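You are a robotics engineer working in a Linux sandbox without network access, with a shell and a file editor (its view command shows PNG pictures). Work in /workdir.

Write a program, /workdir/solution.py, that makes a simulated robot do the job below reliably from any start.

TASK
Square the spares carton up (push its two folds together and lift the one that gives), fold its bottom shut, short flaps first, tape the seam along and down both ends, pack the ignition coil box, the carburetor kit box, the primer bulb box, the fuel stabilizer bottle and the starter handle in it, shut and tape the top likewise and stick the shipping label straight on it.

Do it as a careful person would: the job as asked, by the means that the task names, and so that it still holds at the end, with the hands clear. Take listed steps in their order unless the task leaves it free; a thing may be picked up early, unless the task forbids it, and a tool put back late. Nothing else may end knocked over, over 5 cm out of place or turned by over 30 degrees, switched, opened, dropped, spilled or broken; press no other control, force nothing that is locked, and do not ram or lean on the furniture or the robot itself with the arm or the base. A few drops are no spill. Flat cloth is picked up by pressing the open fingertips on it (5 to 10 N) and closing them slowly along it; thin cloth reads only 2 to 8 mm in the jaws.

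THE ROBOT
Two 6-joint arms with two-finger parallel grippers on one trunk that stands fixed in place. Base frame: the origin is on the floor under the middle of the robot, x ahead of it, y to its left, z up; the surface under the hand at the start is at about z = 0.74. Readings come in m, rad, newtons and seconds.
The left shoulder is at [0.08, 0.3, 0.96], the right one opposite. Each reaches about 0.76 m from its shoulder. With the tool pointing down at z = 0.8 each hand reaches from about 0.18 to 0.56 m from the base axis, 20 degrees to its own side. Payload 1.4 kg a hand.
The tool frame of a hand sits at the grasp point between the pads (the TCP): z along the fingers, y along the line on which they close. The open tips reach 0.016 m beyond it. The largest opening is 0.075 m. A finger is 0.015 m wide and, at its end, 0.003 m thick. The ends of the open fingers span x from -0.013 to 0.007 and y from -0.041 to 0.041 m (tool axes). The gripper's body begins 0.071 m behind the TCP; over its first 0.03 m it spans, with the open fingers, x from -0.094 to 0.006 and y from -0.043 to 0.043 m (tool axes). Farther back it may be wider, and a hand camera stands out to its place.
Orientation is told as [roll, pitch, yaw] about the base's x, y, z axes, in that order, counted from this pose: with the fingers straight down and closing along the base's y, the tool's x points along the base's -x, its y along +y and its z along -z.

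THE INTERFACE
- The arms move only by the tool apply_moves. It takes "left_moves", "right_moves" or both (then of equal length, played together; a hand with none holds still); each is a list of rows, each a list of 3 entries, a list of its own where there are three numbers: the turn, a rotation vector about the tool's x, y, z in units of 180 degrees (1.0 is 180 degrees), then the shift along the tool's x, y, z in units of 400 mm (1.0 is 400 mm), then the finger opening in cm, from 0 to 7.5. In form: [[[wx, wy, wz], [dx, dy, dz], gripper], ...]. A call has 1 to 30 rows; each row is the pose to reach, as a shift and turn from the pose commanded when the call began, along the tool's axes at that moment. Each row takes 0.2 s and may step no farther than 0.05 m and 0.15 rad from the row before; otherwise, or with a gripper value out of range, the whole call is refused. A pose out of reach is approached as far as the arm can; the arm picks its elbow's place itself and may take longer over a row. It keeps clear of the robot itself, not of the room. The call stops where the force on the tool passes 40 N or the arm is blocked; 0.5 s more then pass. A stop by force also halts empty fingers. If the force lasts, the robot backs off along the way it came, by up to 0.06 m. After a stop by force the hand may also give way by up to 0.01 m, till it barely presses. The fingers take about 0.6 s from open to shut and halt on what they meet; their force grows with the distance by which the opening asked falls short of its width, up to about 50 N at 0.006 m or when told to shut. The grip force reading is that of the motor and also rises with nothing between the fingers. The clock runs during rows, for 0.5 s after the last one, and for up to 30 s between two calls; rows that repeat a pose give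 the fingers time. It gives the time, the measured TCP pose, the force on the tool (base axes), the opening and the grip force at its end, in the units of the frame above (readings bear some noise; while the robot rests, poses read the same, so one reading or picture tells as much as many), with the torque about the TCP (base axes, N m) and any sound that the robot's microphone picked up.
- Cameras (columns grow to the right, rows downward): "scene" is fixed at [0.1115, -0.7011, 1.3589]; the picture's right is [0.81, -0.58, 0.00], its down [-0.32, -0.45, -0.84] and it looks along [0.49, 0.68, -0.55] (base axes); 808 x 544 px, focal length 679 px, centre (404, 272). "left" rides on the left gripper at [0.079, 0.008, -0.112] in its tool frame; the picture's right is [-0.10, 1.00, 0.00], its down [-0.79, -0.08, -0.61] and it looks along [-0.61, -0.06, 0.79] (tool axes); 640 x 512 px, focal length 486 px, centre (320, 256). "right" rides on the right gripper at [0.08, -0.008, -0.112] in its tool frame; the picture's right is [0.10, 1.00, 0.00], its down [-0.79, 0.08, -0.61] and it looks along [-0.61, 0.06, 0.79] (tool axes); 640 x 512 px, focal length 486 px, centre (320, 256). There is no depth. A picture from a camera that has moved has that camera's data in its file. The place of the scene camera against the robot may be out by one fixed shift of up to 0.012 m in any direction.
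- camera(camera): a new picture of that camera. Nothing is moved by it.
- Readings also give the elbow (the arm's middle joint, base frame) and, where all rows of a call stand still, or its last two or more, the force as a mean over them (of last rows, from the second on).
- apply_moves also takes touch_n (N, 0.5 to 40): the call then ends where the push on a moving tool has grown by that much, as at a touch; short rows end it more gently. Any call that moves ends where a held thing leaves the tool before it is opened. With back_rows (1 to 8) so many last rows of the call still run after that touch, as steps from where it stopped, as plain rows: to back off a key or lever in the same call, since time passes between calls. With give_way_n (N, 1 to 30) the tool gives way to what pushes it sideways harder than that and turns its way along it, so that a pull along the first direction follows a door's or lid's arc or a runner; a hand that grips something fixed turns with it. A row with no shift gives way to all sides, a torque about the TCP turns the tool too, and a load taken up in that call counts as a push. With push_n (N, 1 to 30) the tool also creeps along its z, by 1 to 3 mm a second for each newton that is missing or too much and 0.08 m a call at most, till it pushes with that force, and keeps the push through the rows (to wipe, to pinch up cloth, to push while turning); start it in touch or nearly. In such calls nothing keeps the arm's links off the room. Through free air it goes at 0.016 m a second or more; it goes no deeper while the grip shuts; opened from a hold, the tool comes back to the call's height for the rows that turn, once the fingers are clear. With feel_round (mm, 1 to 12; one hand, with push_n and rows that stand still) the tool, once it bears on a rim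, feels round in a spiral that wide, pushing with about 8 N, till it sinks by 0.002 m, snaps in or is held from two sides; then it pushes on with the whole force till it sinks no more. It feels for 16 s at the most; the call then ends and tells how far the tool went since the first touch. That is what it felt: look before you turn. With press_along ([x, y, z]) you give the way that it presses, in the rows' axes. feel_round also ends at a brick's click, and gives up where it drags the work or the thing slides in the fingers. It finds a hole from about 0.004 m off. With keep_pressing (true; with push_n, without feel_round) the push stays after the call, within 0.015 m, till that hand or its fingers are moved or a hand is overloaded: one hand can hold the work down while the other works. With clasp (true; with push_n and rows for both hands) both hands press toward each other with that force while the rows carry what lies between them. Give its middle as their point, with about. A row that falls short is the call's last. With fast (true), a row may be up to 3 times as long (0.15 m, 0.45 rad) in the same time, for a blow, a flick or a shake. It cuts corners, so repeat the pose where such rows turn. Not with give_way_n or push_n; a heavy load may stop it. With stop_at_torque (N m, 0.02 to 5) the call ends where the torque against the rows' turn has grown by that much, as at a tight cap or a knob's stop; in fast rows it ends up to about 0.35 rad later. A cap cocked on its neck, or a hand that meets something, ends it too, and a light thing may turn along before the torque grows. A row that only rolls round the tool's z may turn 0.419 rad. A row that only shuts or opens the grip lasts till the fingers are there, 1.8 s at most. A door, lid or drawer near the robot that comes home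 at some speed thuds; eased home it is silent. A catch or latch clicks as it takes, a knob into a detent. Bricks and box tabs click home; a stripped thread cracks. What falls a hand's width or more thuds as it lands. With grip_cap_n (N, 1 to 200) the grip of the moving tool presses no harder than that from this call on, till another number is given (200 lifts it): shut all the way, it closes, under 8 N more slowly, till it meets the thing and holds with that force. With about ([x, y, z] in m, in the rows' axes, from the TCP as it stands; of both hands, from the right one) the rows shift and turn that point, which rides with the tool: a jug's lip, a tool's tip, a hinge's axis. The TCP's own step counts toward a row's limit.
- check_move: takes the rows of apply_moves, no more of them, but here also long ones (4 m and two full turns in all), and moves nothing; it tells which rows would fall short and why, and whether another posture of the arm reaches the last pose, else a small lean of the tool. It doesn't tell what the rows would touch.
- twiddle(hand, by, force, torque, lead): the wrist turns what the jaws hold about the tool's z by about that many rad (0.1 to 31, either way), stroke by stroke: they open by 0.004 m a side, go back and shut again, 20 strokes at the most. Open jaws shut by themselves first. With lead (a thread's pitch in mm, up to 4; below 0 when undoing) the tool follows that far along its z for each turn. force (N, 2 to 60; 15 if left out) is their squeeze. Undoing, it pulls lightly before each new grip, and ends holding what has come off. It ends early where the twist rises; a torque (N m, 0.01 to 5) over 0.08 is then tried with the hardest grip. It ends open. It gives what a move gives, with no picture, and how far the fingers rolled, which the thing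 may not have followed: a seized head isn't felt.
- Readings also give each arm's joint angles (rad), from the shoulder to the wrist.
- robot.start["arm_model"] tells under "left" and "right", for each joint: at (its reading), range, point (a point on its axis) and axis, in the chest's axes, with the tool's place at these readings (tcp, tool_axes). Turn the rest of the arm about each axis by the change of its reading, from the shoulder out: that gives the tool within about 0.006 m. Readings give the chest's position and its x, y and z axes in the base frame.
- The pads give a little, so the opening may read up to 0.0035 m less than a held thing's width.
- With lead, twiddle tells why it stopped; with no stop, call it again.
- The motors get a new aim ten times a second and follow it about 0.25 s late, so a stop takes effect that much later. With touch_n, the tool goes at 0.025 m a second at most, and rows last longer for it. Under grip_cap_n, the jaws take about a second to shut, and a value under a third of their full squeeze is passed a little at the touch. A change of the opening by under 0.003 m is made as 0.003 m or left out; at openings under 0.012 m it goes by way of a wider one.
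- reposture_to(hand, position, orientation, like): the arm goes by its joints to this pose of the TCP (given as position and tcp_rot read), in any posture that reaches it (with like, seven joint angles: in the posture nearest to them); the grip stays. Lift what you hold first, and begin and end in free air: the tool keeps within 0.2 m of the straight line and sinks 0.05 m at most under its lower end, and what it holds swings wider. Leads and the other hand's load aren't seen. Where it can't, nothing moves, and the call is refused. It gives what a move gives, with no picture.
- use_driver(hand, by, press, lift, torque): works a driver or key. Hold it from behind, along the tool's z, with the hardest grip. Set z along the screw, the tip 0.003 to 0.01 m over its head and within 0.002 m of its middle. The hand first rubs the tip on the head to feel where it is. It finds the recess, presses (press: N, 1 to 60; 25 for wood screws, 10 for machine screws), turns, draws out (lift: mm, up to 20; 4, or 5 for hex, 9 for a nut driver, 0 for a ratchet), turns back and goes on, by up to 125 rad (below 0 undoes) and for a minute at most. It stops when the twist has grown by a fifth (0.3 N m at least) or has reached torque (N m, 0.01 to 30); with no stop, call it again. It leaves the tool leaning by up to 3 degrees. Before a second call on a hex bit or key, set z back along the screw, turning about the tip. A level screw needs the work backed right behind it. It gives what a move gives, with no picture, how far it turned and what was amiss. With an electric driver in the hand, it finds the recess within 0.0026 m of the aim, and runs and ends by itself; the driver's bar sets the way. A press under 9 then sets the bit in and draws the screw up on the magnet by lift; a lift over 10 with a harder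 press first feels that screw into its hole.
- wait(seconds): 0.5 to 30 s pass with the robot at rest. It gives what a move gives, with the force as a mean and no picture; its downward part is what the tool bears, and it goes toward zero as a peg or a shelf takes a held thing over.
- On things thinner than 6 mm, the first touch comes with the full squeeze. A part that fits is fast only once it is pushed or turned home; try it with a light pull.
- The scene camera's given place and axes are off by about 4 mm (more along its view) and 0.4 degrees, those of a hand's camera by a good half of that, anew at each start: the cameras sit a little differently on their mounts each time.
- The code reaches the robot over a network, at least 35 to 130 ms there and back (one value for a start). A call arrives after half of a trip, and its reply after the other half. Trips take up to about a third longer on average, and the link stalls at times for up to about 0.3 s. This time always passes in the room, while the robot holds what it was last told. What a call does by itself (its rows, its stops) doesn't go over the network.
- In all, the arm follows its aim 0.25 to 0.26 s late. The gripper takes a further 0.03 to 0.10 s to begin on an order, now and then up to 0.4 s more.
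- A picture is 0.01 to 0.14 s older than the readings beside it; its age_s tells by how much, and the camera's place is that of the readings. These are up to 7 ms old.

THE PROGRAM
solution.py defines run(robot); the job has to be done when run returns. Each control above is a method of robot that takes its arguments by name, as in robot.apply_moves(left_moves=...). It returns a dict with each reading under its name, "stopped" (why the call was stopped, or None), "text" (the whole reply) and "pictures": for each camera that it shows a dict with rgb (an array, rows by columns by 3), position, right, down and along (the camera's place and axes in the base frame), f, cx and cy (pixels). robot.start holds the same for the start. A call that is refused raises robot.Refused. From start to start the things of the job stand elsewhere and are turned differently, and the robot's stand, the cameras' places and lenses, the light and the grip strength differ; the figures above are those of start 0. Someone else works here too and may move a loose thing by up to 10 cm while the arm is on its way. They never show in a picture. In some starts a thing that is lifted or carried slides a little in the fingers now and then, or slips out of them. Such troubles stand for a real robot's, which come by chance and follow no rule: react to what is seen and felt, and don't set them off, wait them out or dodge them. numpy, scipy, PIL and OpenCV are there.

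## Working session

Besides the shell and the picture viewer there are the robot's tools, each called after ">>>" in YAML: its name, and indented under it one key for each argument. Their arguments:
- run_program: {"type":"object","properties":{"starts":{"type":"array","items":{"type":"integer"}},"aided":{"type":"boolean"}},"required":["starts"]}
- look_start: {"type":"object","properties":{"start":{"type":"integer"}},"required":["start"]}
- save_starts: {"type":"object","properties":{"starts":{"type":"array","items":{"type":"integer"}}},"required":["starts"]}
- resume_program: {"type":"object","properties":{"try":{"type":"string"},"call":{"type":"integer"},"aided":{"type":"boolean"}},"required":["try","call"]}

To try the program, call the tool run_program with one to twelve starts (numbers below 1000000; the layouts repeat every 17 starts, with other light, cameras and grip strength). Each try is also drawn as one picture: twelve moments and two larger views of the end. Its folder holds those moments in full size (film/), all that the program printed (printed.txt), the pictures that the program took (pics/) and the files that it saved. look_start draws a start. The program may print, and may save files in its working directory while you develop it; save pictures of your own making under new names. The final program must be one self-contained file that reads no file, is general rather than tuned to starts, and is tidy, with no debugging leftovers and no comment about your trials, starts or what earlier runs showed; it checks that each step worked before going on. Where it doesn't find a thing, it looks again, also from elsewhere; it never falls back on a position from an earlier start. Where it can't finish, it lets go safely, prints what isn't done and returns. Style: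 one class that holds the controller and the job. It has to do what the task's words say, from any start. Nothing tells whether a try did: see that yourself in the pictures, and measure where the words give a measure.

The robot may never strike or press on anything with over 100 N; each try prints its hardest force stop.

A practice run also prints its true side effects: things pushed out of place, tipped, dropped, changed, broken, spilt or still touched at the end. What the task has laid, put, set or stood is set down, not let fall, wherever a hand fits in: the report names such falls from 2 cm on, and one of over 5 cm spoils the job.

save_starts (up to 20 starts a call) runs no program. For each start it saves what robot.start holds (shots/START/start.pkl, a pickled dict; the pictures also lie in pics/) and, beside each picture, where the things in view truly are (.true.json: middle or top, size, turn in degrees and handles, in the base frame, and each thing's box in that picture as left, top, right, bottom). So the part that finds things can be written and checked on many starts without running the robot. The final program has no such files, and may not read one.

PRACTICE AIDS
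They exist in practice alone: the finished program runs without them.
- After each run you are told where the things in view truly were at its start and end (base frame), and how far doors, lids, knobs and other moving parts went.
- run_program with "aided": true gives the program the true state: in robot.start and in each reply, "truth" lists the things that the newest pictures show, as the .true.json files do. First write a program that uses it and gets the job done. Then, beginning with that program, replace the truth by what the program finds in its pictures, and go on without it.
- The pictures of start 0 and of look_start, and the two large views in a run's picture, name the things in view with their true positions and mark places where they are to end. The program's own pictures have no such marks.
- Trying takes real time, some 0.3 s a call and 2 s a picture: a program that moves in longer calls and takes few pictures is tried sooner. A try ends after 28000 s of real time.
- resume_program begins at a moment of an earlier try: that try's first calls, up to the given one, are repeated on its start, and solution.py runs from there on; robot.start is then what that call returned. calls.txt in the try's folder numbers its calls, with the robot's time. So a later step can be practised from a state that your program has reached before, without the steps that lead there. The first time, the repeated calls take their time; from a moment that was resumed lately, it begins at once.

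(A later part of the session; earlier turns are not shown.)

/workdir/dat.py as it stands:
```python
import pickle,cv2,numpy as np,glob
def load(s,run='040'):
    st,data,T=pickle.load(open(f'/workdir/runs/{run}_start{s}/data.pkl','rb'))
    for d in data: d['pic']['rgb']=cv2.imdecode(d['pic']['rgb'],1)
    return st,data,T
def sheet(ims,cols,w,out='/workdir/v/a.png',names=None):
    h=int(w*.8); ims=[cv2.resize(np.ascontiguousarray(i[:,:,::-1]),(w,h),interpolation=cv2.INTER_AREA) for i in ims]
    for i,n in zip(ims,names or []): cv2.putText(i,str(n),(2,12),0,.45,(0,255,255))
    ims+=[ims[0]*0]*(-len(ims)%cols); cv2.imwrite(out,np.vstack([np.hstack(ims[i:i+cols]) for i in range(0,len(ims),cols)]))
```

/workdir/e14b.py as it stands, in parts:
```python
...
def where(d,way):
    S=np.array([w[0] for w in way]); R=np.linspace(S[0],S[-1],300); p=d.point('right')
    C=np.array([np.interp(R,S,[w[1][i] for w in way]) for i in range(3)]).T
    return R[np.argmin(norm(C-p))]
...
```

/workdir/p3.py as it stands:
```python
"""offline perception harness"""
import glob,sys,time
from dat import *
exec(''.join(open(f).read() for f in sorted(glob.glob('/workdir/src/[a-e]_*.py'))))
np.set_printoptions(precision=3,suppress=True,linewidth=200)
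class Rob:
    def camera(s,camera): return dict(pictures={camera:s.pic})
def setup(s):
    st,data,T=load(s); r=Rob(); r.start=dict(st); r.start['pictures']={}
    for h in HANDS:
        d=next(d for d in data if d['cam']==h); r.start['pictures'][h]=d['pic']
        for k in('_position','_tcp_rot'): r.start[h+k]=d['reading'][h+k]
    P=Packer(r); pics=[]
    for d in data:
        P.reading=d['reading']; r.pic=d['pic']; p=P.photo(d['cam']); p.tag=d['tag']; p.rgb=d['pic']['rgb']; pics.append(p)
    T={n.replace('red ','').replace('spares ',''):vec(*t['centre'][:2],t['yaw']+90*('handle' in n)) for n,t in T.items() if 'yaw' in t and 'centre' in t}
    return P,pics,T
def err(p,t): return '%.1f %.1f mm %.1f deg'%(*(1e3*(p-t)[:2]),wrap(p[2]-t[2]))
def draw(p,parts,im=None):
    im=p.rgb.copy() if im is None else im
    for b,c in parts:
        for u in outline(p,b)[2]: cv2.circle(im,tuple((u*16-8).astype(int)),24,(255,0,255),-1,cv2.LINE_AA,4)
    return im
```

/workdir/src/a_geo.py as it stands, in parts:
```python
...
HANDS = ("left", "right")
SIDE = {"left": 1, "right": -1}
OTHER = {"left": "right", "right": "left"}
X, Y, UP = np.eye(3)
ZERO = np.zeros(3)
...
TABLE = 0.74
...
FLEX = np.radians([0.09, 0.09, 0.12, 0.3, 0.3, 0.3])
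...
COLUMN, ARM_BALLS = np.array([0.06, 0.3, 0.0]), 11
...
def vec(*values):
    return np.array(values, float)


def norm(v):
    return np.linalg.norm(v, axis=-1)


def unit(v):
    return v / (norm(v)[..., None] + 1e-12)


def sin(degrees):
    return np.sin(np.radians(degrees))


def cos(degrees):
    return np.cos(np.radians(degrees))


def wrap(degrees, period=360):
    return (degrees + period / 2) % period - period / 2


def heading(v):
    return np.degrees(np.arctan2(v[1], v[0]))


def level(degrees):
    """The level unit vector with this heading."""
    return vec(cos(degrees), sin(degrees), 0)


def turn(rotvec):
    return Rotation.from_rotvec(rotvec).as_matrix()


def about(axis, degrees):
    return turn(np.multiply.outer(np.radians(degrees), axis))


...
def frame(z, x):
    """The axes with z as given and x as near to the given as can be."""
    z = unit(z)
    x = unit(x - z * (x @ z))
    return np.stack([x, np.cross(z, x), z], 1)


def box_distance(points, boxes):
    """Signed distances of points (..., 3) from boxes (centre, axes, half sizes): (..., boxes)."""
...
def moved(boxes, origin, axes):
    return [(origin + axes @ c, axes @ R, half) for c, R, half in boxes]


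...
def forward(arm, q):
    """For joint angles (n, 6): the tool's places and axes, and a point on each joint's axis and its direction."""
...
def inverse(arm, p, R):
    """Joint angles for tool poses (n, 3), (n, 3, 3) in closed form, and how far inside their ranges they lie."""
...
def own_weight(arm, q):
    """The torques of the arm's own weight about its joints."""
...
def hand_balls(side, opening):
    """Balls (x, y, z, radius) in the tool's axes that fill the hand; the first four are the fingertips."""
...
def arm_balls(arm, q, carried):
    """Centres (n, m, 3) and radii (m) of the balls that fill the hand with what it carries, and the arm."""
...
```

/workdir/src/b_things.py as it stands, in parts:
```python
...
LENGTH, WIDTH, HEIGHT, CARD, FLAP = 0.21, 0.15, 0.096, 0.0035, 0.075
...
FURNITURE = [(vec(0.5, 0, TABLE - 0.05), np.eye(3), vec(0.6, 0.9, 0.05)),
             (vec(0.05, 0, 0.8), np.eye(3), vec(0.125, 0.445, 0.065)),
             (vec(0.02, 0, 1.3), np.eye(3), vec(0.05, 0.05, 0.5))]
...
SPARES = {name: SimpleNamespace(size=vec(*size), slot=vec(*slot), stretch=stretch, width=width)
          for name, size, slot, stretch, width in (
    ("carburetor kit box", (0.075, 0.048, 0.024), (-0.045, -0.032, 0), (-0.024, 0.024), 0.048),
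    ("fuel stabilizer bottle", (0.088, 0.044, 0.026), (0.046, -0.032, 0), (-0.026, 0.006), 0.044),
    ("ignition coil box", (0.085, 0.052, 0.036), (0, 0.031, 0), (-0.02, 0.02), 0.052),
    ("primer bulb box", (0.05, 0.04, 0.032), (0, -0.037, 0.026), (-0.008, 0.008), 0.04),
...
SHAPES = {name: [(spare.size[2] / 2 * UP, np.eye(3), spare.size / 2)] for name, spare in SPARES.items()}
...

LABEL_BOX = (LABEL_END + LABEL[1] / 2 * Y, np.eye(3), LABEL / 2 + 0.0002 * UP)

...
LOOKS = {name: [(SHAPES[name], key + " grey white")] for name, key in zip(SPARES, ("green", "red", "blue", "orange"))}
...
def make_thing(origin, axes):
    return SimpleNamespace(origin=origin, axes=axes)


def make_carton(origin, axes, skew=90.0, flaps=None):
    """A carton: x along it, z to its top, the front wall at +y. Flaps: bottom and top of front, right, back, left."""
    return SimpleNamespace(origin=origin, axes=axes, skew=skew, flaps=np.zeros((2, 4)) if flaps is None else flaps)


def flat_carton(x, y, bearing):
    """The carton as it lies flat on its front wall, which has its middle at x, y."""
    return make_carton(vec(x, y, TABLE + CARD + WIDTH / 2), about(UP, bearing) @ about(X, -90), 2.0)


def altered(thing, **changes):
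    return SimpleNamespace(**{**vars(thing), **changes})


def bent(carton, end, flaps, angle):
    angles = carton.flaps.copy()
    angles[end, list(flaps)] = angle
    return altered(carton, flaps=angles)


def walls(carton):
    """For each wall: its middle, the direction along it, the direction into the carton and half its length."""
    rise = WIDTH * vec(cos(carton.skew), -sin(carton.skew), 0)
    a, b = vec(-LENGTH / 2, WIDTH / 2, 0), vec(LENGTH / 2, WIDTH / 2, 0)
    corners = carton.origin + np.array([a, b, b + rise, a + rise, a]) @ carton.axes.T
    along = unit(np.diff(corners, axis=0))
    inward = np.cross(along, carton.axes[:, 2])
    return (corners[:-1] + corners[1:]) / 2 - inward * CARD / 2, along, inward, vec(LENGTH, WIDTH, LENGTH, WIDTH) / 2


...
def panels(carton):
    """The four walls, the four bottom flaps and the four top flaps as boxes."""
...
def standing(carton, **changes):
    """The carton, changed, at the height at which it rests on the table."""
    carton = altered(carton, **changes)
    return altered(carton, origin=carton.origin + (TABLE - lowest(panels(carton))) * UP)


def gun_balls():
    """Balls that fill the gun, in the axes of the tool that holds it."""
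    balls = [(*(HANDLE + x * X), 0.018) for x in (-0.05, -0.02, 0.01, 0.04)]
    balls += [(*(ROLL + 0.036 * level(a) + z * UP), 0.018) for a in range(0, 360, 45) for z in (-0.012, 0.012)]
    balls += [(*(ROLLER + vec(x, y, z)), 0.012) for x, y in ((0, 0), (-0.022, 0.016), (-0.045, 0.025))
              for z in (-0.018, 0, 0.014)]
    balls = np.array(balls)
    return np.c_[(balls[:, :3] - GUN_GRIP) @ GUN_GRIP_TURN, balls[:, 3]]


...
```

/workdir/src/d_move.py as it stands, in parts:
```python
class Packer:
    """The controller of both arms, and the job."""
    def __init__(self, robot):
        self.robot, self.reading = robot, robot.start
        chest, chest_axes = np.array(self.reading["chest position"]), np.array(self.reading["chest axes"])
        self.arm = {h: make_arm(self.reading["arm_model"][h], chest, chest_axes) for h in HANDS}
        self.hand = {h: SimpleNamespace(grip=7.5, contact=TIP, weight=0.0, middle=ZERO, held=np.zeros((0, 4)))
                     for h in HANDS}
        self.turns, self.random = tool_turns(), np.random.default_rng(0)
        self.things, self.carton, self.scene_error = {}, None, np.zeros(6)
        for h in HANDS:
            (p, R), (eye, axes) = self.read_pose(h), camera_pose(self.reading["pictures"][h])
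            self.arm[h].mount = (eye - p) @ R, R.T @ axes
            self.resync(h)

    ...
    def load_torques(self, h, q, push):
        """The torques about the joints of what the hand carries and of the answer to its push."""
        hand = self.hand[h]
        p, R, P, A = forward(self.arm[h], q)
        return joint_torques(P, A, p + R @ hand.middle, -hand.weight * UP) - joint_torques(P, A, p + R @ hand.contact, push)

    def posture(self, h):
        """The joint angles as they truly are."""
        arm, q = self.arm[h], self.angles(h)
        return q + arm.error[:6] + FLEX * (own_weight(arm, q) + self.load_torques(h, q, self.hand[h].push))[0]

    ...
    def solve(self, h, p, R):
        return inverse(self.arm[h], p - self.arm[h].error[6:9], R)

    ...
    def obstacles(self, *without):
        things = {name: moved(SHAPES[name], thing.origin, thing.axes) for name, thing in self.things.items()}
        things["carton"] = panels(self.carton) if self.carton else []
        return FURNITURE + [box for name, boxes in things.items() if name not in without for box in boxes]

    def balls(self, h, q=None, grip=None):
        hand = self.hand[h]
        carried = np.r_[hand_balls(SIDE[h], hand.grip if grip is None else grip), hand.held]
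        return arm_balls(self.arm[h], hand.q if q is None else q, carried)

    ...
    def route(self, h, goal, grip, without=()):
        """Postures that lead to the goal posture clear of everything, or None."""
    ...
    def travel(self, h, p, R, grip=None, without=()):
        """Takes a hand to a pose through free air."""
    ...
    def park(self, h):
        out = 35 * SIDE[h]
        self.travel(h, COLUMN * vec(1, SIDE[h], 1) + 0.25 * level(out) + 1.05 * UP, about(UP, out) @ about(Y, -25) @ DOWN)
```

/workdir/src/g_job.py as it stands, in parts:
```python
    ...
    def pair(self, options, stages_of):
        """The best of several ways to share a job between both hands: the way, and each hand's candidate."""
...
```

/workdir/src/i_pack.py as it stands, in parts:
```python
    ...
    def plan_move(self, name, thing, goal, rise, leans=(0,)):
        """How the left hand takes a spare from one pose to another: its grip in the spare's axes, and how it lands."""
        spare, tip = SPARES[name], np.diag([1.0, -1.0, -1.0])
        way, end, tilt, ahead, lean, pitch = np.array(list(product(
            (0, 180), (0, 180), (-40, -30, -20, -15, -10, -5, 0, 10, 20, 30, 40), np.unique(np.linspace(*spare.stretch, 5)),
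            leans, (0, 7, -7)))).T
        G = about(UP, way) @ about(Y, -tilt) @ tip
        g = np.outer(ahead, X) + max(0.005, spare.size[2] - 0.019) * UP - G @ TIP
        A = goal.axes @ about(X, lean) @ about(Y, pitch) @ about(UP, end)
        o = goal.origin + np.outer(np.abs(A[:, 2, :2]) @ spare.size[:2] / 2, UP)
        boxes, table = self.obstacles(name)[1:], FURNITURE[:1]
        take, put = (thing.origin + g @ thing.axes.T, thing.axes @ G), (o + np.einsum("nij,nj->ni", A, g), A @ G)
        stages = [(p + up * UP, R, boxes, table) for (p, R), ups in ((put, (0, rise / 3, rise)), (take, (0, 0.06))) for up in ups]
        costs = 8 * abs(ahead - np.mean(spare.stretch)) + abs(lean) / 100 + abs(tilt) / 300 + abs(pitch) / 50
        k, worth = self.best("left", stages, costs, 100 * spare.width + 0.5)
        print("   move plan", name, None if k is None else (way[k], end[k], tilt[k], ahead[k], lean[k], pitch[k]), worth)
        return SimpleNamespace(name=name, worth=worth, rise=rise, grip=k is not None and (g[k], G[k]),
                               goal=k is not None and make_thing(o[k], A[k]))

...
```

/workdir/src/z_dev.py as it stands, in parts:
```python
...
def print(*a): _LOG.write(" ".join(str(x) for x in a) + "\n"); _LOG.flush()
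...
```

View /workdir/shots/32/pics/000_scene.png

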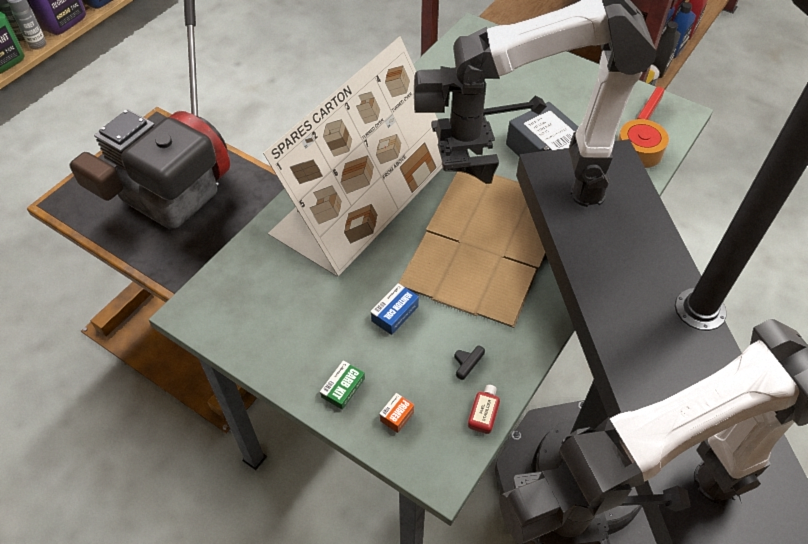

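```bash
cd /workdir && python3 - <<'E'
s=open('src/b_things.py').read()
a=s.index("def flat_carton"); b=s.index("def altered(thing")
s=s[:a]+s[b:]
s=s.replace('''def bent(carton''','''def shifted(thing, change):
    """The thing, shifted by x, y and turned about the upright by so many degrees."""
    return altered(thing, origin=thing.origin + vec(*change[:2], 0), axes=about(UP, change[2]) @ thing.axes)


def bent(carton''')
s=s.replace("corners = carton.origin + np.array([a, b, b + rise, a + rise, a]) @ carton.axes.T","corners = carton.origin + (np.array([a, b, b + rise, a + rise, a]) - rise / 2) @ carton.axes.T")
s=s.replace("a, b = vec(-LENGTH / 2, WIDTH / 2, 0), vec(LENGTH / 2, WIDTH / 2, 0)","a, b = -LENGTH / 2 * X, LENGTH / 2 * X")
s=s.replace('''def gun_balls():''','''def flat_carton(x, y, bearing):
    """The carton as it lies flat on its front wall; the fold that gives points along the bearing."""
    return standing(make_carton(vec(x, y, 0), about(UP, bearing) @ about(X, -90), 2.0))


def opened(carton, skew):
    """The carton with its walls at this angle and its front wall where it was."""
    return altered(carton, skew=skew, origin=carton.origin + walls(carton)[0][0] - walls(altered(carton, skew=skew))[0][0])


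def parts_of(name, thing):
    """What a thing looks like where it is: boxes and their colours."""
    if name == "carton":
        return [(panels(thing), "card")]
    return [(moved(boxes, thing.origin, thing.axes), colours) for boxes, colours in LOOKS[name]]


def gun_balls():''')
open('src/b_things.py','w').write(s)
E
cat > src/c_see.py <<'E'


# ---------------------------------------------------------------- pictures

# A tint is log(red / green) + i log(blue / green). Colours: the hue, seen from the table's tint, and the
# strengths between which a pixel comes to count.
TABLE_TINT, GREY_TINT = -0.05 - 0.08j, 0.08 + 0.09j
COLOURS = {"blue": (130, 0.1, 0.4), "green": (-150, 0.12, 0.4), "red": (0, 0.25, 0.6), "orange": (-47, 0.5, 0.75),
           "card": (-41, 0.03, 0.36)}
EDGE = np.r_[np.linspace(0.04, 0.16, 10), 0, -np.linspace(0.16, 0.04, 10)]

# How far off the arms, the scene camera and a thing's pose may be, and how far from a model edges are sought.
ARM_SPREAD, SCENE_SPREAD = np.repeat([0.02, 0.02, 0.01, 0.002, 0.004], 3), np.repeat([0.007, 0.006], 3)
POSE_SPREAD = vec(0.03, 0.03, 15)
NEAR = (0.012, 0.007, 0.004, 0.004)
FAR = (0.03, 0.02) + NEAR


def ramp(value, low, high):
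    return np.clip((value - low) / (high - low), 0, 1)


def camera_pose(shot):
    axes = np.array([shot["right"], shot["down"], shot["along"]]).T
    return np.array(shot["position"]), Rotation.from_matrix(axes).as_matrix()


def project(picture, points):
    """The pixels (..., 2) of points (..., 3), and their depths."""
    local = (points - picture.eye) @ picture.axes
    return picture.centre + picture.focal * local[..., :2] / np.maximum(local[..., 2:], 0.01), local[..., 2]


def blocked(eye, points, boxes, reach=np.inf):
    """Whether the rays from the eye through the points meet a box within reach (1 is as far as the point)."""
    centre, axes, half = (np.array(part) for part in zip(*boxes))
    start = np.einsum("...bi,bij->...bj", eye[..., None, :] - centre, axes)
    rays = np.einsum("ni,bij->nbj", points - eye, axes) + 1e-12
    a, b = (-half - start) / rays, (half - start) / rays
    near, far = np.minimum(a, b).max(2), np.maximum(a, b).min(2)
    return ((near < far) & (far > 0) & (near < reach)).any(1)


def develop(picture, rgb, balls, usual):
    """Gives a picture its tint and light as against the table's, nan where the balls cover it; tells the table's tint."""
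    logs = np.log(cv2.GaussianBlur(rgb.astype(np.float32), (0, 0), 0.9) + 8)
    tint, light = logs[..., 0] - logs[..., 1] + 1j * (logs[..., 2] - logs[..., 1]), logs.mean(2)
    cover = np.zeros(light.shape, np.uint8)
    cover[410:] = picture.source in HANDS
    around = unit(np.array(list(product((-1, 0, 1), repeat=3))))
    for centre, radius in balls:
        pixels, depth = project(picture, centre + around * radius)
        if depth.min() > 0.01:
            cv2.fillConvexPoly(cover, cv2.convexHull(np.clip(pixels, -3000, 3000).astype(np.int32)), 1)
    grid = np.dstack([*np.mgrid[0.2:0.8:0.01, -0.55:0.55:0.01], np.full((60, 110), TABLE)])
    some = sample(np.dstack([tint.real, tint.imag, cover]), project(picture, grid)[0])
    some, table = some[some[..., 2] == 0] @ [1, 1j, 0], usual
    for _ in range(6):
        weights = np.exp(-np.abs(some - table) ** 2 / 0.0025)
        table = ((weights * some).sum() + 20 * usual) / (weights.sum() + 20)
    tint = tint - table
    bare = (np.exp(-np.abs(tint) ** 2 / 0.002) * (1 - cover) * (light > 4.2))[::8, ::8] + 1e-6
    lit = bare * light[::8, ::8]
    local = (cv2.GaussianBlur(lit, (0, 0), 3) + 0.01 * lit.sum() / bare.sum()) / (cv2.GaussianBlur(bare, (0, 0), 3) + 0.01)
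    picture.image = np.dstack([tint.real, tint.imag, light - cv2.resize(local, light.shape[::-1])]).astype(np.float32)
    picture.image[cover > 0] = np.nan
    return table


def sample(image, pixels):
    """An image's values at pixels (n, m, 2); nan outside it."""
    pixels = np.clip(pixels, -9, 9999).astype(np.float32) - 0.5
    return cv2.remap(np.asarray(image, np.float32), pixels, None, cv2.INTER_LINEAR, borderValue=(np.nan,) * 3)


def likeness(picture, pixels, colours):
    """How much the pixels (n, m, 2) look like one of these colours, from 0 to 1; nan where they can't be seen."""
    values = sample(picture.image, pixels)
    seen = ~np.isnan(values[..., 0])
    tint, light, maps = values[seen, 0] + 1j * values[seen, 1], values[seen, 2], []
    pale = ramp(np.abs(tint - 0.8 * GREY_TINT), 0.28, 0.18)
    grey = ramp((tint * np.conj(GREY_TINT)).real / abs(GREY_TINT) ** 2, 0.2, 0.8)
    for colour in colours.split():
        if colour in COLOURS:
            hue, low, high = COLOURS[colour]
            maps.append(ramp(np.abs(tint), low, high) * ramp(np.abs(wrap(np.angle(tint, deg=True) - hue)), 36, 20))
        else:
            maps.append(pale * {"grey": grey, "white": ramp(light, 0.06, 0.26), "dark": grey * ramp(light, -0.2, -0.55)}[colour])
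    values[seen, 0] = np.max(maps, 0)
    return values[..., 0]


def box_points(boxes, which, places):
    centre, axes, half = (np.array(part)[which] for part in zip(*boxes))
    return centre + np.einsum("nij,nj->ni", axes, places * half)


def outline(picture, boxes, others):
    """Points on the outline of boxes that the others don't hide.

    For each: the box, the place in it (-1 to 1 each way), the pixel and the outward normal."""
    which, places, ways = [], [], []
    for i, (centre, axes, half) in enumerate(boxes):
        eye, step = (picture.eye - centre) @ axes, 9 * max(norm(picture.eye - centre), 0.2) / picture.focal
        for a, b, c in product(range(3), (-1, 1), (-1, 1)):
            count = int(2 * half[a] / step + 0.5)
            if count and (b * eye[a - 1] > half[a - 1]) != (c * eye[a - 2] > half[a - 2]):
                edge = np.zeros((count, 3))
                edge[:, a], edge[:, a - 1], edge[:, a - 2] = (2 * np.arange(count) + 1) / count - 1, b, c
                which, places, ways = which + [i] * count, places + list(edge), ways + [axes[:, a]] * count
    which, places, ways = np.array(which, int), np.reshape(places, (-1, 3)), np.reshape(ways, (-1, 3))
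    points = box_points(boxes, which, places)
    pixels, depth = project(picture, points)
    out = unit(np.cross(ways, points - picture.eye))
    out *= (np.sign((out * (points - box_points(boxes, which, 0))).sum(1)) * depth / picture.focal)[:, None]
    keep = (depth > 0.04) & (np.abs(pixels - picture.centre) < picture.centre - 4).all(1)
    for beyond, among, reach in ((0.3, boxes, np.inf), (5, boxes, np.inf), (0, others, 0.98)):
        keep[keep] = ~blocked(picture.eye, (points + beyond * out)[keep], among, reach)
    return which[keep], places[keep], pixels[keep], unit(out[keep] @ picture.axes[:, :2])


def find_edges(picture, colours, pixels, normals, reach):
    """How far along the normals the colours end (nan where they don't), and which points can be seen at all."""
    steps = np.arange(-reach - 5, reach + 5.1, 0.5)
    profiles = likeness(picture, pixels[:, None] + normals[:, None] * steps[:, None], colours)
    drop = np.lib.stride_tricks.sliding_window_view(profiles, len(EDGE), 1) @ EDGE
    best = np.nan_to_num(drop - 0.25 * np.abs(steps[10:-10]) / reach, nan=-1).argmax(1)
    return np.where(drop[np.arange(len(best)), best] > 0.35, steps[10:-10][best], np.nan), ~np.isnan(drop[:, 2 * reach])


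def fit(build, guess, spread, pictures, reaches, others, expected=0):
    """Fits a model to the edges in pictures. build(values) gives its parts and may move the cameras.

    Gives the values, the share of the outline in sight that lies on an edge, and that outline's length in points."""
    values = np.array(guess, float)
    for reach in (*reaches, None):
        matches, good, seen = [], 0, 0
        for (k, (boxes, colours)), picture in product(enumerate(build(values)), pictures):
            which, places, pixels, normals = outline(picture, boxes, others)
            if len(which):
                scale = picture.focal / max(norm(boxes[0][0] - picture.eye), 0.15)
                far = max(3, round((reach or 0.006) * scale))
                offsets, visible = find_edges(picture, colours, pixels, normals, far)
                ok = ~np.isnan(offsets)
                good, seen = good + (visible & (np.abs(offsets) < max(2, 0.003 * scale))).sum(), seen + visible.sum()
                targets = (pixels * normals).sum(1) + offsets
                matches.append((k, picture, which[ok], places[ok], normals[ok], targets[ok], np.full(ok.sum(), far / 4)))
        if reach is None or not matches:
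            return values, good / max(seen, 1), seen

        def misses(trial):
            parts = build(trial)
            return np.concatenate([(project(picture, box_points(parts[k][0], which, places))[0] * normals).sum(1) - targets
                                   for k, picture, which, places, normals, targets, _ in matches])

        miss, scales = misses(values), np.concatenate([match[-1] for match in matches])
        slopes = np.stack([misses(values + 1e-3 * step) - miss for step in np.diag(spread)], 1) * 1e3
        change = np.zeros(len(values))
        for _ in range(8):
            weighted = slopes.T / (1 + ((miss + slopes @ change) / scales) ** 2) / np.maximum(2 * scales, 3) ** 2
            change = -np.linalg.solve(weighted @ slopes + np.eye(len(values)), weighted @ miss + (values - expected) / spread)
        values = values + change * spread


def search(parts, middle, face, pictures, reach, bearings, random):
    """The likeliest changes (x, y, turn about the middle) that bring parts to where the pictures show them.

    face: axes whose third is the way in which the thing chiefly shows."""
    marks = []
    for boxes, colours in parts:
        boxes = moved(boxes, -vec(*middle[:2], TABLE), np.eye(3))
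        inside = box_points(boxes, np.arange(100) % len(boxes), random.uniform(-0.9, 0.9, (100, 3)))
        local = inside @ face
        width = 0.012 + 0.04 * np.ptp(local, axis=0).max()
        ring = random.uniform(local.min(0) - 2 * width * (1 - UP), local.max(0) + 2 * width * (1 - UP), (1500, 3)) @ face.T
        marks += [(inside, colours, 1), (ring[np.abs(box_distance(ring, boxes).min(1) - width) < width / 2][:50], colours, -0.5)]
    marks.append((marks[0][0], parts[0][1].split()[0], 1))
    cell = 0.55 * width
    count, rim = int(reach / cell), int(max(norm(points[:, :2]).max() for points, _, _ in marks) / cell) + 1
    grid = cell * np.moveaxis(np.mgrid[-count - rim:count + rim + 1, -count - rim:count + rim + 1], 0, -1)

    @cache
    def evidence(colours, height):
        """The sum over the pictures, each counted by how large it shows a face: to be multiplied by the face's normal."""
        world, total = np.dstack([middle[:2] + grid, np.full(grid.shape[:2], TABLE + 1.5 * cell * height)]), 0
        for picture in pictures:
            view = (picture.eye - world) / (picture.eye[2] - TABLE)
            seen = np.nan_to_num(likeness(picture, project(picture, world)[0], colours) - 0.4)
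            total = total + view * (seen / np.maximum(norm(view), 0.5) ** 3)[..., None]
        return total.astype(np.float32)

    size, found = 2 * count + 1, []
    scores = np.zeros((len(bearings), size, size))
    for score, axes in zip(scores, about(UP, bearings)):
        for points, colours, weight in marks:
            cells = np.round(points @ axes.T / vec(cell, cell, 1.5 * cell)).astype(int) + [rim, rim, 0]
            layers = {k: evidence(colours, k) @ np.float32(axes @ face[:, 2]) for k in set(cells[:, 2])}
            score += weight / len(points) * sum(layers[k][i:i + size, j:j + size] for i, j, k in cells)
        score[(middle[:2] + grid[rim:-rim, rim:-rim]) @ (axes @ face)[:2, 2] > 0.01] = -9
    for _ in range(4):
        k, i, j = np.unravel_index(scores.argmax(), scores.shape)
        found.append(np.r_[grid[i + rim, j + rim], bearings[k]])
        scores[np.abs(wrap(bearings - bearings[k])) < 45, max(i - 5, 0):i + 6, max(j - 5, 0):j + 6] = -9
    return found
E
cat > src/e_look.py <<'E'

    # ------------------------------------------------------------ seeing

    def photo(self, source, held=True):
        """Takes a picture; the arms are left out of it, and so is what they hold unless held is False."""
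        shot = self.robot.camera(camera=source)["pictures"][source]
        picture = SimpleNamespace(source=source, focal=shot["f"], centre=vec(shot["cx"], shot["cy"]), told=camera_pose(shot))
        if source in HANDS:
            arm, (eye, axes) = self.arm[source], picture.told
            R = axes @ arm.mount[1].T
            q = inverse(arm, eye - R @ arm.mount[0], R)[0]
            picture.q = q[0] + FLEX * (own_weight(arm, q) + self.load_torques(source, q, self.hand[source].push))[0]
        self.place_cameras([picture])
        cover = []
        for h, hand in self.hand.items():
            carried = np.r_[hand_balls(SIDE[h], 100 * self.reading[h + "_width"]), hand.held[:None if held else 0]]
            centres, radii = arm_balls(self.arm[h], self.posture(h), carried)
            cover += zip(centres[0], radii + (0.006 if h == source else 0.015))
        tints = self.tints[source]
        tints.append(develop(picture, shot["rgb"], cover, np.median(np.real(tints)) + 1j * np.median(np.imag(tints))))
        self.keep(picture, shot)  #D
        return picture

    def photos(self, **options):
        return [self.photo(source, **options) for source in ("scene", *HANDS)]

    def place_cameras(self, pictures):
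        """Gives pictures the places from which they were truly taken."""
        for picture in pictures:
            if picture.source == "scene":
                picture.eye, picture.axes = picture.told[0] + self.scene_error[:3], picture.told[1] @ turn(self.scene_error[3:])
        for h, arm in self.arm.items():
            own = [picture for picture in pictures if picture.source == h]
            if own:
                p, R, _, _ = forward(arm, np.array([picture.q for picture in own]) + arm.error[:6])
                eyes = p + arm.error[6:9] + R @ (arm.mount[0] + arm.error[9:12])
                for picture, eye, axes in zip(own, eyes, R @ arm.mount[1] @ turn(arm.error[12:])):
                    picture.eye, picture.axes = eye, axes

    def view(self, h, target, distance, unlike=(), steep=(30, 42, 54, 66, 78)):
        """Takes a hand, with its fingers shut, to look at a spot, and gives its picture in a list (empty if it can't).

        The arm's posture is as little like those of the pictures given as can be, or else near the present one."""
        arm, hand, boxes = self.arm[h], self.hand[h], self.obstacles()
        backs = np.array([level(bearing) * cos(angle) + UP * sin(angle) for bearing in range(0, 360, 15) for angle in steep])
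        R = np.array([frame(-back, np.cross(back, UP)) for back in backs])[:, None] @ about(UP, np.arange(0, 360, 20))
        R = R.reshape(-1, 3, 3) @ (arm.mount[1] @ about(X, 11)).T
        eyes = np.repeat(target + distance * backs, 18, 0)
        p = eyes - R @ arm.mount[0]
        q, others = self.solve(h, p, R)[0], [picture.q for picture in unlike if picture.source == h]
        costs = -0.5 * np.min([norm((q - other) * vec(1.5, 1, 1, 1, 1, 0.6)) for other in others], 0) if others else 0
        costs = costs + 0.08 * np.abs(q - hand.q).sum(1) + 2 * np.maximum(0.1 - SIDE[h] * (p - target)[:, 1], 0)
        costs = costs + 2 * blocked(eyes, eyes + 0.6 * (target - eyes), self.obstacles("unknown"), 1)
        for _ in range(3):
            k, worth = self.best(h, [(p, R, boxes, (), self.balls(OTHER[h]))], costs, 0)
            if k is None:
                break
            if self.route(h, q[k], 0) is not None:
                self.travel(h, p[k], R[k], 0)
                return [self.photo(h)]
            costs = costs + 9 * (norm(q - q[k]) < 0.6)
        print("   no view", h, target)  #D
        return []

    def match(self, name, thing, pictures, reaches=FAR):
        """The thing as it best fits the pictures near where it is thought to be, and how well it fits, from 0 to 1."""
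        def changed(values):
            new = shifted(thing, values)
            if name != "carton":
                return new
            return altered(standing(new, skew=new.skew + values[3]), flaps=new.flaps + values[4:].reshape(2, 4))

        spread = POSE_SPREAD
        if name == "carton":
            spread = np.r_[spread, 8, np.repeat(np.where(vec(-1, 1) * thing.axes[2, 2] > 0.5, 12, 1), 4)]
        values, share, seen = fit(lambda trial: parts_of(name, changed(trial)), 0 * spread, spread, pictures, reaches,
                                  self.obstacles(name, "unknown"))
        return altered(changed(values), seen=seen), share * min(1, seen / 30)

    def seek(self, name, thing, pictures, reach):
        """The likeliest poses of a thing within reach of where it was."""
        face = thing.axes @ SHAPES[name][0][1] if name == "leaflet" else np.eye(3)
        bearings = np.arange(-60, 61, 10) if name == "carton" and reach < 0.5 else np.arange(0, 360, 10)
        return [shifted(thing, change) for change in search(parts_of(name, thing), thing.origin, face, pictures, reach, bearings, self.random)]

    def find(self, name, guesses, pictures, reach=0.2):
        """The best match to one of the guesses, or, where none is good, to what lies within reach of the first."""
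        found = [self.match(name, guess, pictures) for guess in guesses if reach < 0.5]
        if not any(share > 0.6 for _, share in found):
            found += [self.match(name, guess, pictures) for guess in self.seek(name, guesses[0], pictures, reach)]
        self.judge(name, found)  #D
        return max(found, key=lambda pair: pair[1])

    def calibrate(self, pictures, reaches):
        """Fits the errors of the arms and cameras to the pictures of the things that are known; tells how well they fit."""
        things = {**self.things, "carton": self.carton}
        things.pop("unknown", None)

        def build(values):
            self.arm["left"].error, self.arm["right"].error, self.scene_error = np.split(values[:36], [15, 30])
            self.place_cameras(pictures)
            return [part for (name, thing), change in zip(things.items(), values[36:].reshape(-1, 3))
                    for part in parts_of(name, shifted(thing, change))]

        now = np.r_[self.arm["left"].error, self.arm["right"].error, self.scene_error, np.zeros(3 * len(things))]
        spread = np.r_[ARM_SPREAD, ARM_SPREAD, SCENE_SPREAD, np.tile(POSE_SPREAD, len(things))]
        values, share, _ = fit(build, now, spread, pictures, reaches, FURNITURE)
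        self.things.update({name: shifted(thing, change) for (name, thing), change in zip(things.items(), values[36:].reshape(-1, 3))})
        self.carton = self.things.pop("carton")
        for h in HANDS:
            self.hand[h].q = self.posture(h)
        print("   calibrated", len(pictures), round(share, 2))  #D
        return share

    def slot_depth(self, carton, pictures):
        """How much darker the flat carton is where the slots between the flaps of its upper layer should be."""
        middle, along, _, half = walls(carton)
        spots = middle[3] - along[3] * half[3] + np.outer(np.r_[0.056:0.115:0.006, -0.056:-0.115:-0.006], carton.axes[:, 2])
        spots = spots[:, None] + np.outer(np.linspace(-0.012, 0.012, 17), along[0])
        light = np.concatenate([sample(picture.image, project(picture, spots)[0])[..., 2] for picture in pictures])
        return np.nansum(np.median(light, 1) - light.min(1))

    def survey(self):
        """Finds all things, and from them the errors of the arms and cameras. The hands stay high till all is known."""
        self.things, self.carton = {"unknown": make_thing(ZERO, np.eye(3))}, None
        for h in HANDS:
            self.park(h)
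        pictures = [self.photo("scene")]
        for bearings in ((25, -10, -45), (60, 100, 135)):
            for h in HANDS:
                for bearing, reach in product(bearings, (0.3, 0.55)):
                    pictures += self.view(h, COLUMN * vec(1, SIDE[h], 1) + reach * level(SIDE[h] * bearing) + TABLE * UP, 0.52)
                self.park(h)
            if self.carton is None:
                self.carton = self.seek("carton", flat_carton(0.3, 0, 0), pictures, 0.7)[0]
                for h, _ in product(HANDS, range(3)):
                    pictures += self.view(h, self.carton.origin, 0.48, pictures)
                self.calibrate(pictures, (0.05, 0.04) + FAR)
                self.carton = max((shifted(self.carton, (0, 0, a)) for a in (0, 180)), key=lambda c: self.slot_depth(c, pictures))
                if self.calibrate(pictures, NEAR) < 0.7:
                    raise RuntimeError("the flat carton wasn't seen well")
            for name in [name for name in LOOKS if name not in self.things]:
                thing, share = self.find(name, [make_thing(vec(0.3, 0, TABLE), np.eye(3))], pictures, 0.7)
                if share > 0.4:
                    self.things[name] = thing
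            missing = [name for name in LOOKS if name not in self.things]
            if not missing:
                break
        else:
            raise RuntimeError("not found: " + ", ".join(missing))
        del self.things["unknown"]
        for h, names in (("left", list(SPARES)[:3]), ("right", ("tape gun", "label feeder"))):
            for distance in (0.26, 0.33, 0.26, 0.33):
                pictures += self.view(h, self.carton.origin, distance, pictures)
            for name in names:
                pictures += self.view(h, self.things[name].origin, 0.26, pictures)
            self.park(h)
        if self.match("carton", self.carton, pictures, ())[1] < 0.6 or self.calibrate(pictures, NEAR) < 0.55:
            raise RuntimeError("things have moved while they were being looked at")

    def see_carton(self, *others):
        """Looks where the carton is and whether it is as expected or like one of the others, and at what lies round it."""
        pictures = []
        for _ in range(3):
            for h in HANDS:
                if not self.hand[h].load:
                    pictures += self.view(h, self.carton.origin, 0.44, pictures)
            pictures.append(self.photo("scene"))
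            carton, share = self.find("carton", [self.carton, *others], pictures)
            if share > 0.55:
                self.carton = carton
                break
        else:
            raise RuntimeError("the carton isn't seen as it should be")
        for name, thing in self.things.items():
            there, share = self.match(name, thing, pictures, ())
            if there.seen > 25 and share < 0.25 and thing.origin[2] < TABLE + 0.001:
                there, share = self.find(name, [thing], pictures)
                self.things[name] = there if share > 0.5 else thing

    def check_carton(self):
        """Makes sure, just before it is touched, that the carton is still where it was."""
        pictures = self.photos()
        if self.match("carton", self.carton, pictures, NEAR)[1] < 0.4:
            carton, share = self.find("carton", [self.carton], pictures)
            if share > 0.5 and np.ptp([walls(carton)[0], walls(self.carton)[0]], axis=0).max() > 0.012:
                self.carton = carton
                raise RuntimeError("the carton has been moved")

    def see(self, name, h, reach=0.2):
        """Looks where a thing is, from as many sides as it takes."""
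        pictures = []
        for distance in (0.3, 0.42, 0.5):
            pictures += self.view(h, self.things[name].origin, distance, pictures) + [self.photo("scene")]
            thing, share = self.find(name, [self.things[name]], pictures, reach if distance < 0.5 else 0.7)
            if share > 0.45:
                self.things[name] = thing
                return thing
        raise RuntimeError(f"the {name} isn't to be seen")
E
python3 - <<'E'
s=open('/workdir/src/b_things.py').read()
s=s.replace('''LABEL_BOX = (''','''SHAPES["unknown"] = [(vec(0.3, 0, 0.8), np.eye(3), vec(0.8, 0.9, 0.2))]
LABEL_BOX = (''')
open('/workdir/src/b_things.py','w').write(s)
s=open('/workdir/src/d_move.py').read()
s=s.replace("weight=0.0, middle=ZERO, held=np.zeros((0, 4)))","load=None, weight=0.0, middle=ZERO, held=np.zeros((0, 4)))")
s=s.replace('''np.zeros(6)
        for h in HANDS:
            (p, R), (eye''','''np.zeros(6)
        self.tints = {source: [TABLE_TINT] for source in ("scene", *HANDS)}
        for h in HANDS:
            (p, R), (eye''')
open('/workdir/src/d_move.py','w').write(s)
E
cat > p4.py <<'E'
from p3 import *
Packer.keep=lambda *a:0
def judge(s,n,f): 
    f=sorted(f,key=lambda x:-x[1]); print('  ',n[:8],' | '.join(err(vec(*t.origin[:2],heading(t.axes[:,0])),T.get(n,ZERO))+' %.2f %d'%(sh,t.seen) for t,sh in f[:3]))
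Packer.judge=judge
for s in map(int,sys.argv[1:]):
    P,pics,T=setup(s); print('START',s); t=time.time()
    P.carton=P.seek('carton',flat_carton(.3,0,0),pics[:9],.7)[0]
    use=[p for p in pics if p.tag in('scene','survey')]+[p for p in pics if p.tag=='cal'][::4]
    P.calibrate(use,(.05,.04)+FAR); cs=[shifted(P.carton,(0,0,a)) for a in(0,180)]; d=[P.slot_depth(c,use) for c in cs]; P.carton=cs[np.argmax(d)]; P.calibrate(use,NEAR)
    print('  slot',np.round(d,1),err(vec(*walls(P.carton)[0][0][:2],heading(P.carton.axes[:,0])),T['carton']),'%.1fs'%(time.time()-t))
    for n in LOOKS: P.things[n]=P.find(n,[make_thing(vec(.3,0,TABLE),np.eye(3))],use,.7)[0]
    print('%.1fs'%(time.time()-t))
E
python3 p4.py 0 9 13 15 2>&1 | sed 's/  */ /g;s/ mm//g;s/ deg//g'
```

```text
Traceback (most recent call last):
 File "/workdir/p4.py", line 7, in <module>
 P,pics,T=setup(s); print('START',s); t=time.time()
 ~~~~~^^^
 File "/workdir/p3.py", line 15, in setup
 P.reading=d['reading']; r.pic=d['pic']; p=P.photo(d['cam']); p.tag=d['tag']; p.rgb=d['pic']['rgb']; pics.append(p)
 ~~~~~~~^^^^^^^^^^
 File "<string>", line 913, in photo
 File "<string>", line 431, in develop
ValueError: all the input array dimensions except for the concatenation axis must match exactly, but along dimension 0, the array at index 0 has size 61 and the array at index 2 has size 60
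```

```bash
cd /workdir && sed -i 's/np.mgrid\[0.2:0.8:0.01, -0.55:0.55:0.01\]/np.mgrid[0.2:0.8:60j, -0.55:0.55:110j]/' src/c_see.py; python3 p4.py 0 9 13 15 2>&1 | sed 's/  */ /g;s/ mm//g;s/ deg//g'
```

```text
START 0
 calibrated 13 0.97
 calibrated 13 0.97
 slot [ 1.2 55.4] -7.2 1.4 0.8 1.1s
 carburet -8.9 0.6 -179.5 0.89 146 | -8.9 0.6 0.5 0.89 146 | -8.9 0.5 -179.0 0.88 147
 fuel sta -3.8 -2.4 -1.3 0.60 168 | 15.8 -4.2 179.5 0.49 166 | 50.9 -705.7 -156.8 0.19 96
 ignition -10.4 0.0 -179.0 0.79 77 | -10.3 -0.0 1.0 0.77 77 | -27.9 14.8 90.8 0.34 77
 primer b -8.3 2.6 179.8 0.85 130 | -8.2 2.7 -179.4 0.83 130 | -8.2 2.6 0.1 0.83 130
 starter -142.3 -27.3 0.0 0.00 0 | -150.4 -27.3 -150.0 0.00 0 | -142.3 -27.3 -100.0 0.00 0
 tape gun -3.5 1.8 -0.8 0.75 254 | -4.2 0.9 -0.5 0.73 256 | 19.0 -172.2 179.2 0.33 201
 label fe -3.0 2.3 -1.2 0.63 229 | -49.6 -20.0 178.5 0.36 237 | -4.5 -0.8 -89.4 0.29 243
 leaflet -8.5 72.3 1.3 0.50 203 | -0.3 -42.1 0.7 0.40 244 | 49.4 209.2 -48.4 0.11 114
6.9s
START 9
 calibrated 13 0.99
 calibrated 13 0.99
 slot [111.3 2.3] -2.4 2.2 -0.4 1.1s
 carburet -0.0 1.9 0.3 0.88 82 | 0.2 1.9 179.4 0.87 82 | 0.2 1.9 -1.3 0.84 82
 fuel sta -218.9 -883.8 18.2 0.17 98 | -218.3 -856.0 91.0 0.14 120 | -203.3 -861.8 -66.9 0.14 113
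 ignition -2.9 2.2 0.2 0.91 98 | -2.9 2.2 -179.8 0.91 98 | 3.2 22.8 -92.3 0.45 88
 primer b -216.5 -656.8 -159.3 0.30 66 | -232.7 -654.8 137.0 0.29 72 | -260.7 -683.7 -32.8 0.21 70
 starter -430.1 -100.5 -30.0 0.00 0 | -430.1 -108.5 110.0 0.00 0 | -430.1 -108.5 -140.0 0.00 0
 tape gun -4.9 2.1 -0.6 0.89 156 | -7.4 21.1 0.2 0.34 184 | 43.5 -73.0 -169.5 0.21 129
 label fe -4.1 1.3 -1.8 0.64 143 | -566.8 628.1 -43.0 0.00 24 | -593.2 645.7 157.0 0.00 2
 leaflet 828.6 105.3 -86.4 0.13 159 | 892.0 180.4 -146.1 0.09 162 | 802.4 285.8 -116.5 0.06 240
6.4s
START 13
 calibrated 13 0.93
 calibrated 13 0.98
 slot [ 2.7 57.6] -4.7 1.1 1.3 1.1s
 carburet -4.1 -2.5 171.5 0.55 33 | -4.1 -2.5 -8.5 0.55 33 | -25.5 3.0 90.3 0.53 29
 fuel sta -4.3 2.1 1.1 0.76 228 | -4.4 2.2 0.6 0.75 228 | 0.4 21.2 -179.4 0.67 221
 ignition -5.6 1.8 -0.1 0.99 78 | -5.6 1.8 179.7 0.99 78 | -5.6 1.8 -180.0 0.99 78
 primer b -9.2 1.9 0.1 0.77 28 | -2.9 4.7 160.7 0.57 29 | 6.2 -4.0 104.1 0.47 29
 starter -215.7 -484.9 165.1 0.07 2 | -220.7 -477.2 -105.0 0.07 13 | -228.8 -452.9 5.0 0.00 0
 tape gun -4.3 -3.3 0.4 0.63 278 | -4.3 -3.5 0.4 0.63 277 | -4.4 -4.5 0.4 0.59 276
 label fe -0.5 1.6 1.2 0.60 335 | -50.6 9.6 -179.2 0.37 350 | -1.5 9.5 91.7 0.23 298
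 leaflet -0.7 -31.5 0.7 0.58 210 | -8.6 66.3 0.4 0.51 227 | 94.2 -67.6 -32.1 0.16 124
7.4s
START 15
 calibrated 12 0.95
 calibrated 12 0.95
 slot [83.5 4.7] -2.4 0.4 0.9 1.1s
 carburet -4.3 1.6 -0.8 0.68 133 | -4.3 1.6 179.2 0.68 133 | -3.2 -0.3 129.8 0.26 133
 fuel sta 1.1 1.3 -1.3 0.71 95 | 10.8 17.8 179.4 0.65 92 | -60.1 -621.7 16.5 0.15 192
 ignition -1.7 1.2 -0.1 1.00 108 | -1.9 1.2 179.4 1.00 108 | -1.7 1.2 -179.9 0.99 108
 primer b -1.3 -0.3 177.5 0.79 70 | -3.5 4.5 96.1 0.56 68 | -3.5 4.5 -83.9 0.56 68
 starter -254.2 -317.2 -32.0 0.00 0 | -246.1 -317.2 -132.0 0.00 0 | -262.3 -309.1 178.0 0.00 0
 tape gun 482.9 321.4 -62.2 0.08 320 | 487.7 132.8 92.7 0.08 337 | 514.7 286.0 -53.7 0.08 318
 label fe 28.9 189.9 -132.2 0.10 12 | 70.2 176.5 55.3 0.04 49 | 64.7 172.7 -31.7 0.03 60
 leaflet 37.7 -14.6 10.8 0.15 304 | -33.9 -69.4 -14.6 0.10 351 | 15.4 -100.8 -58.7 0.10 304
6.4s
```

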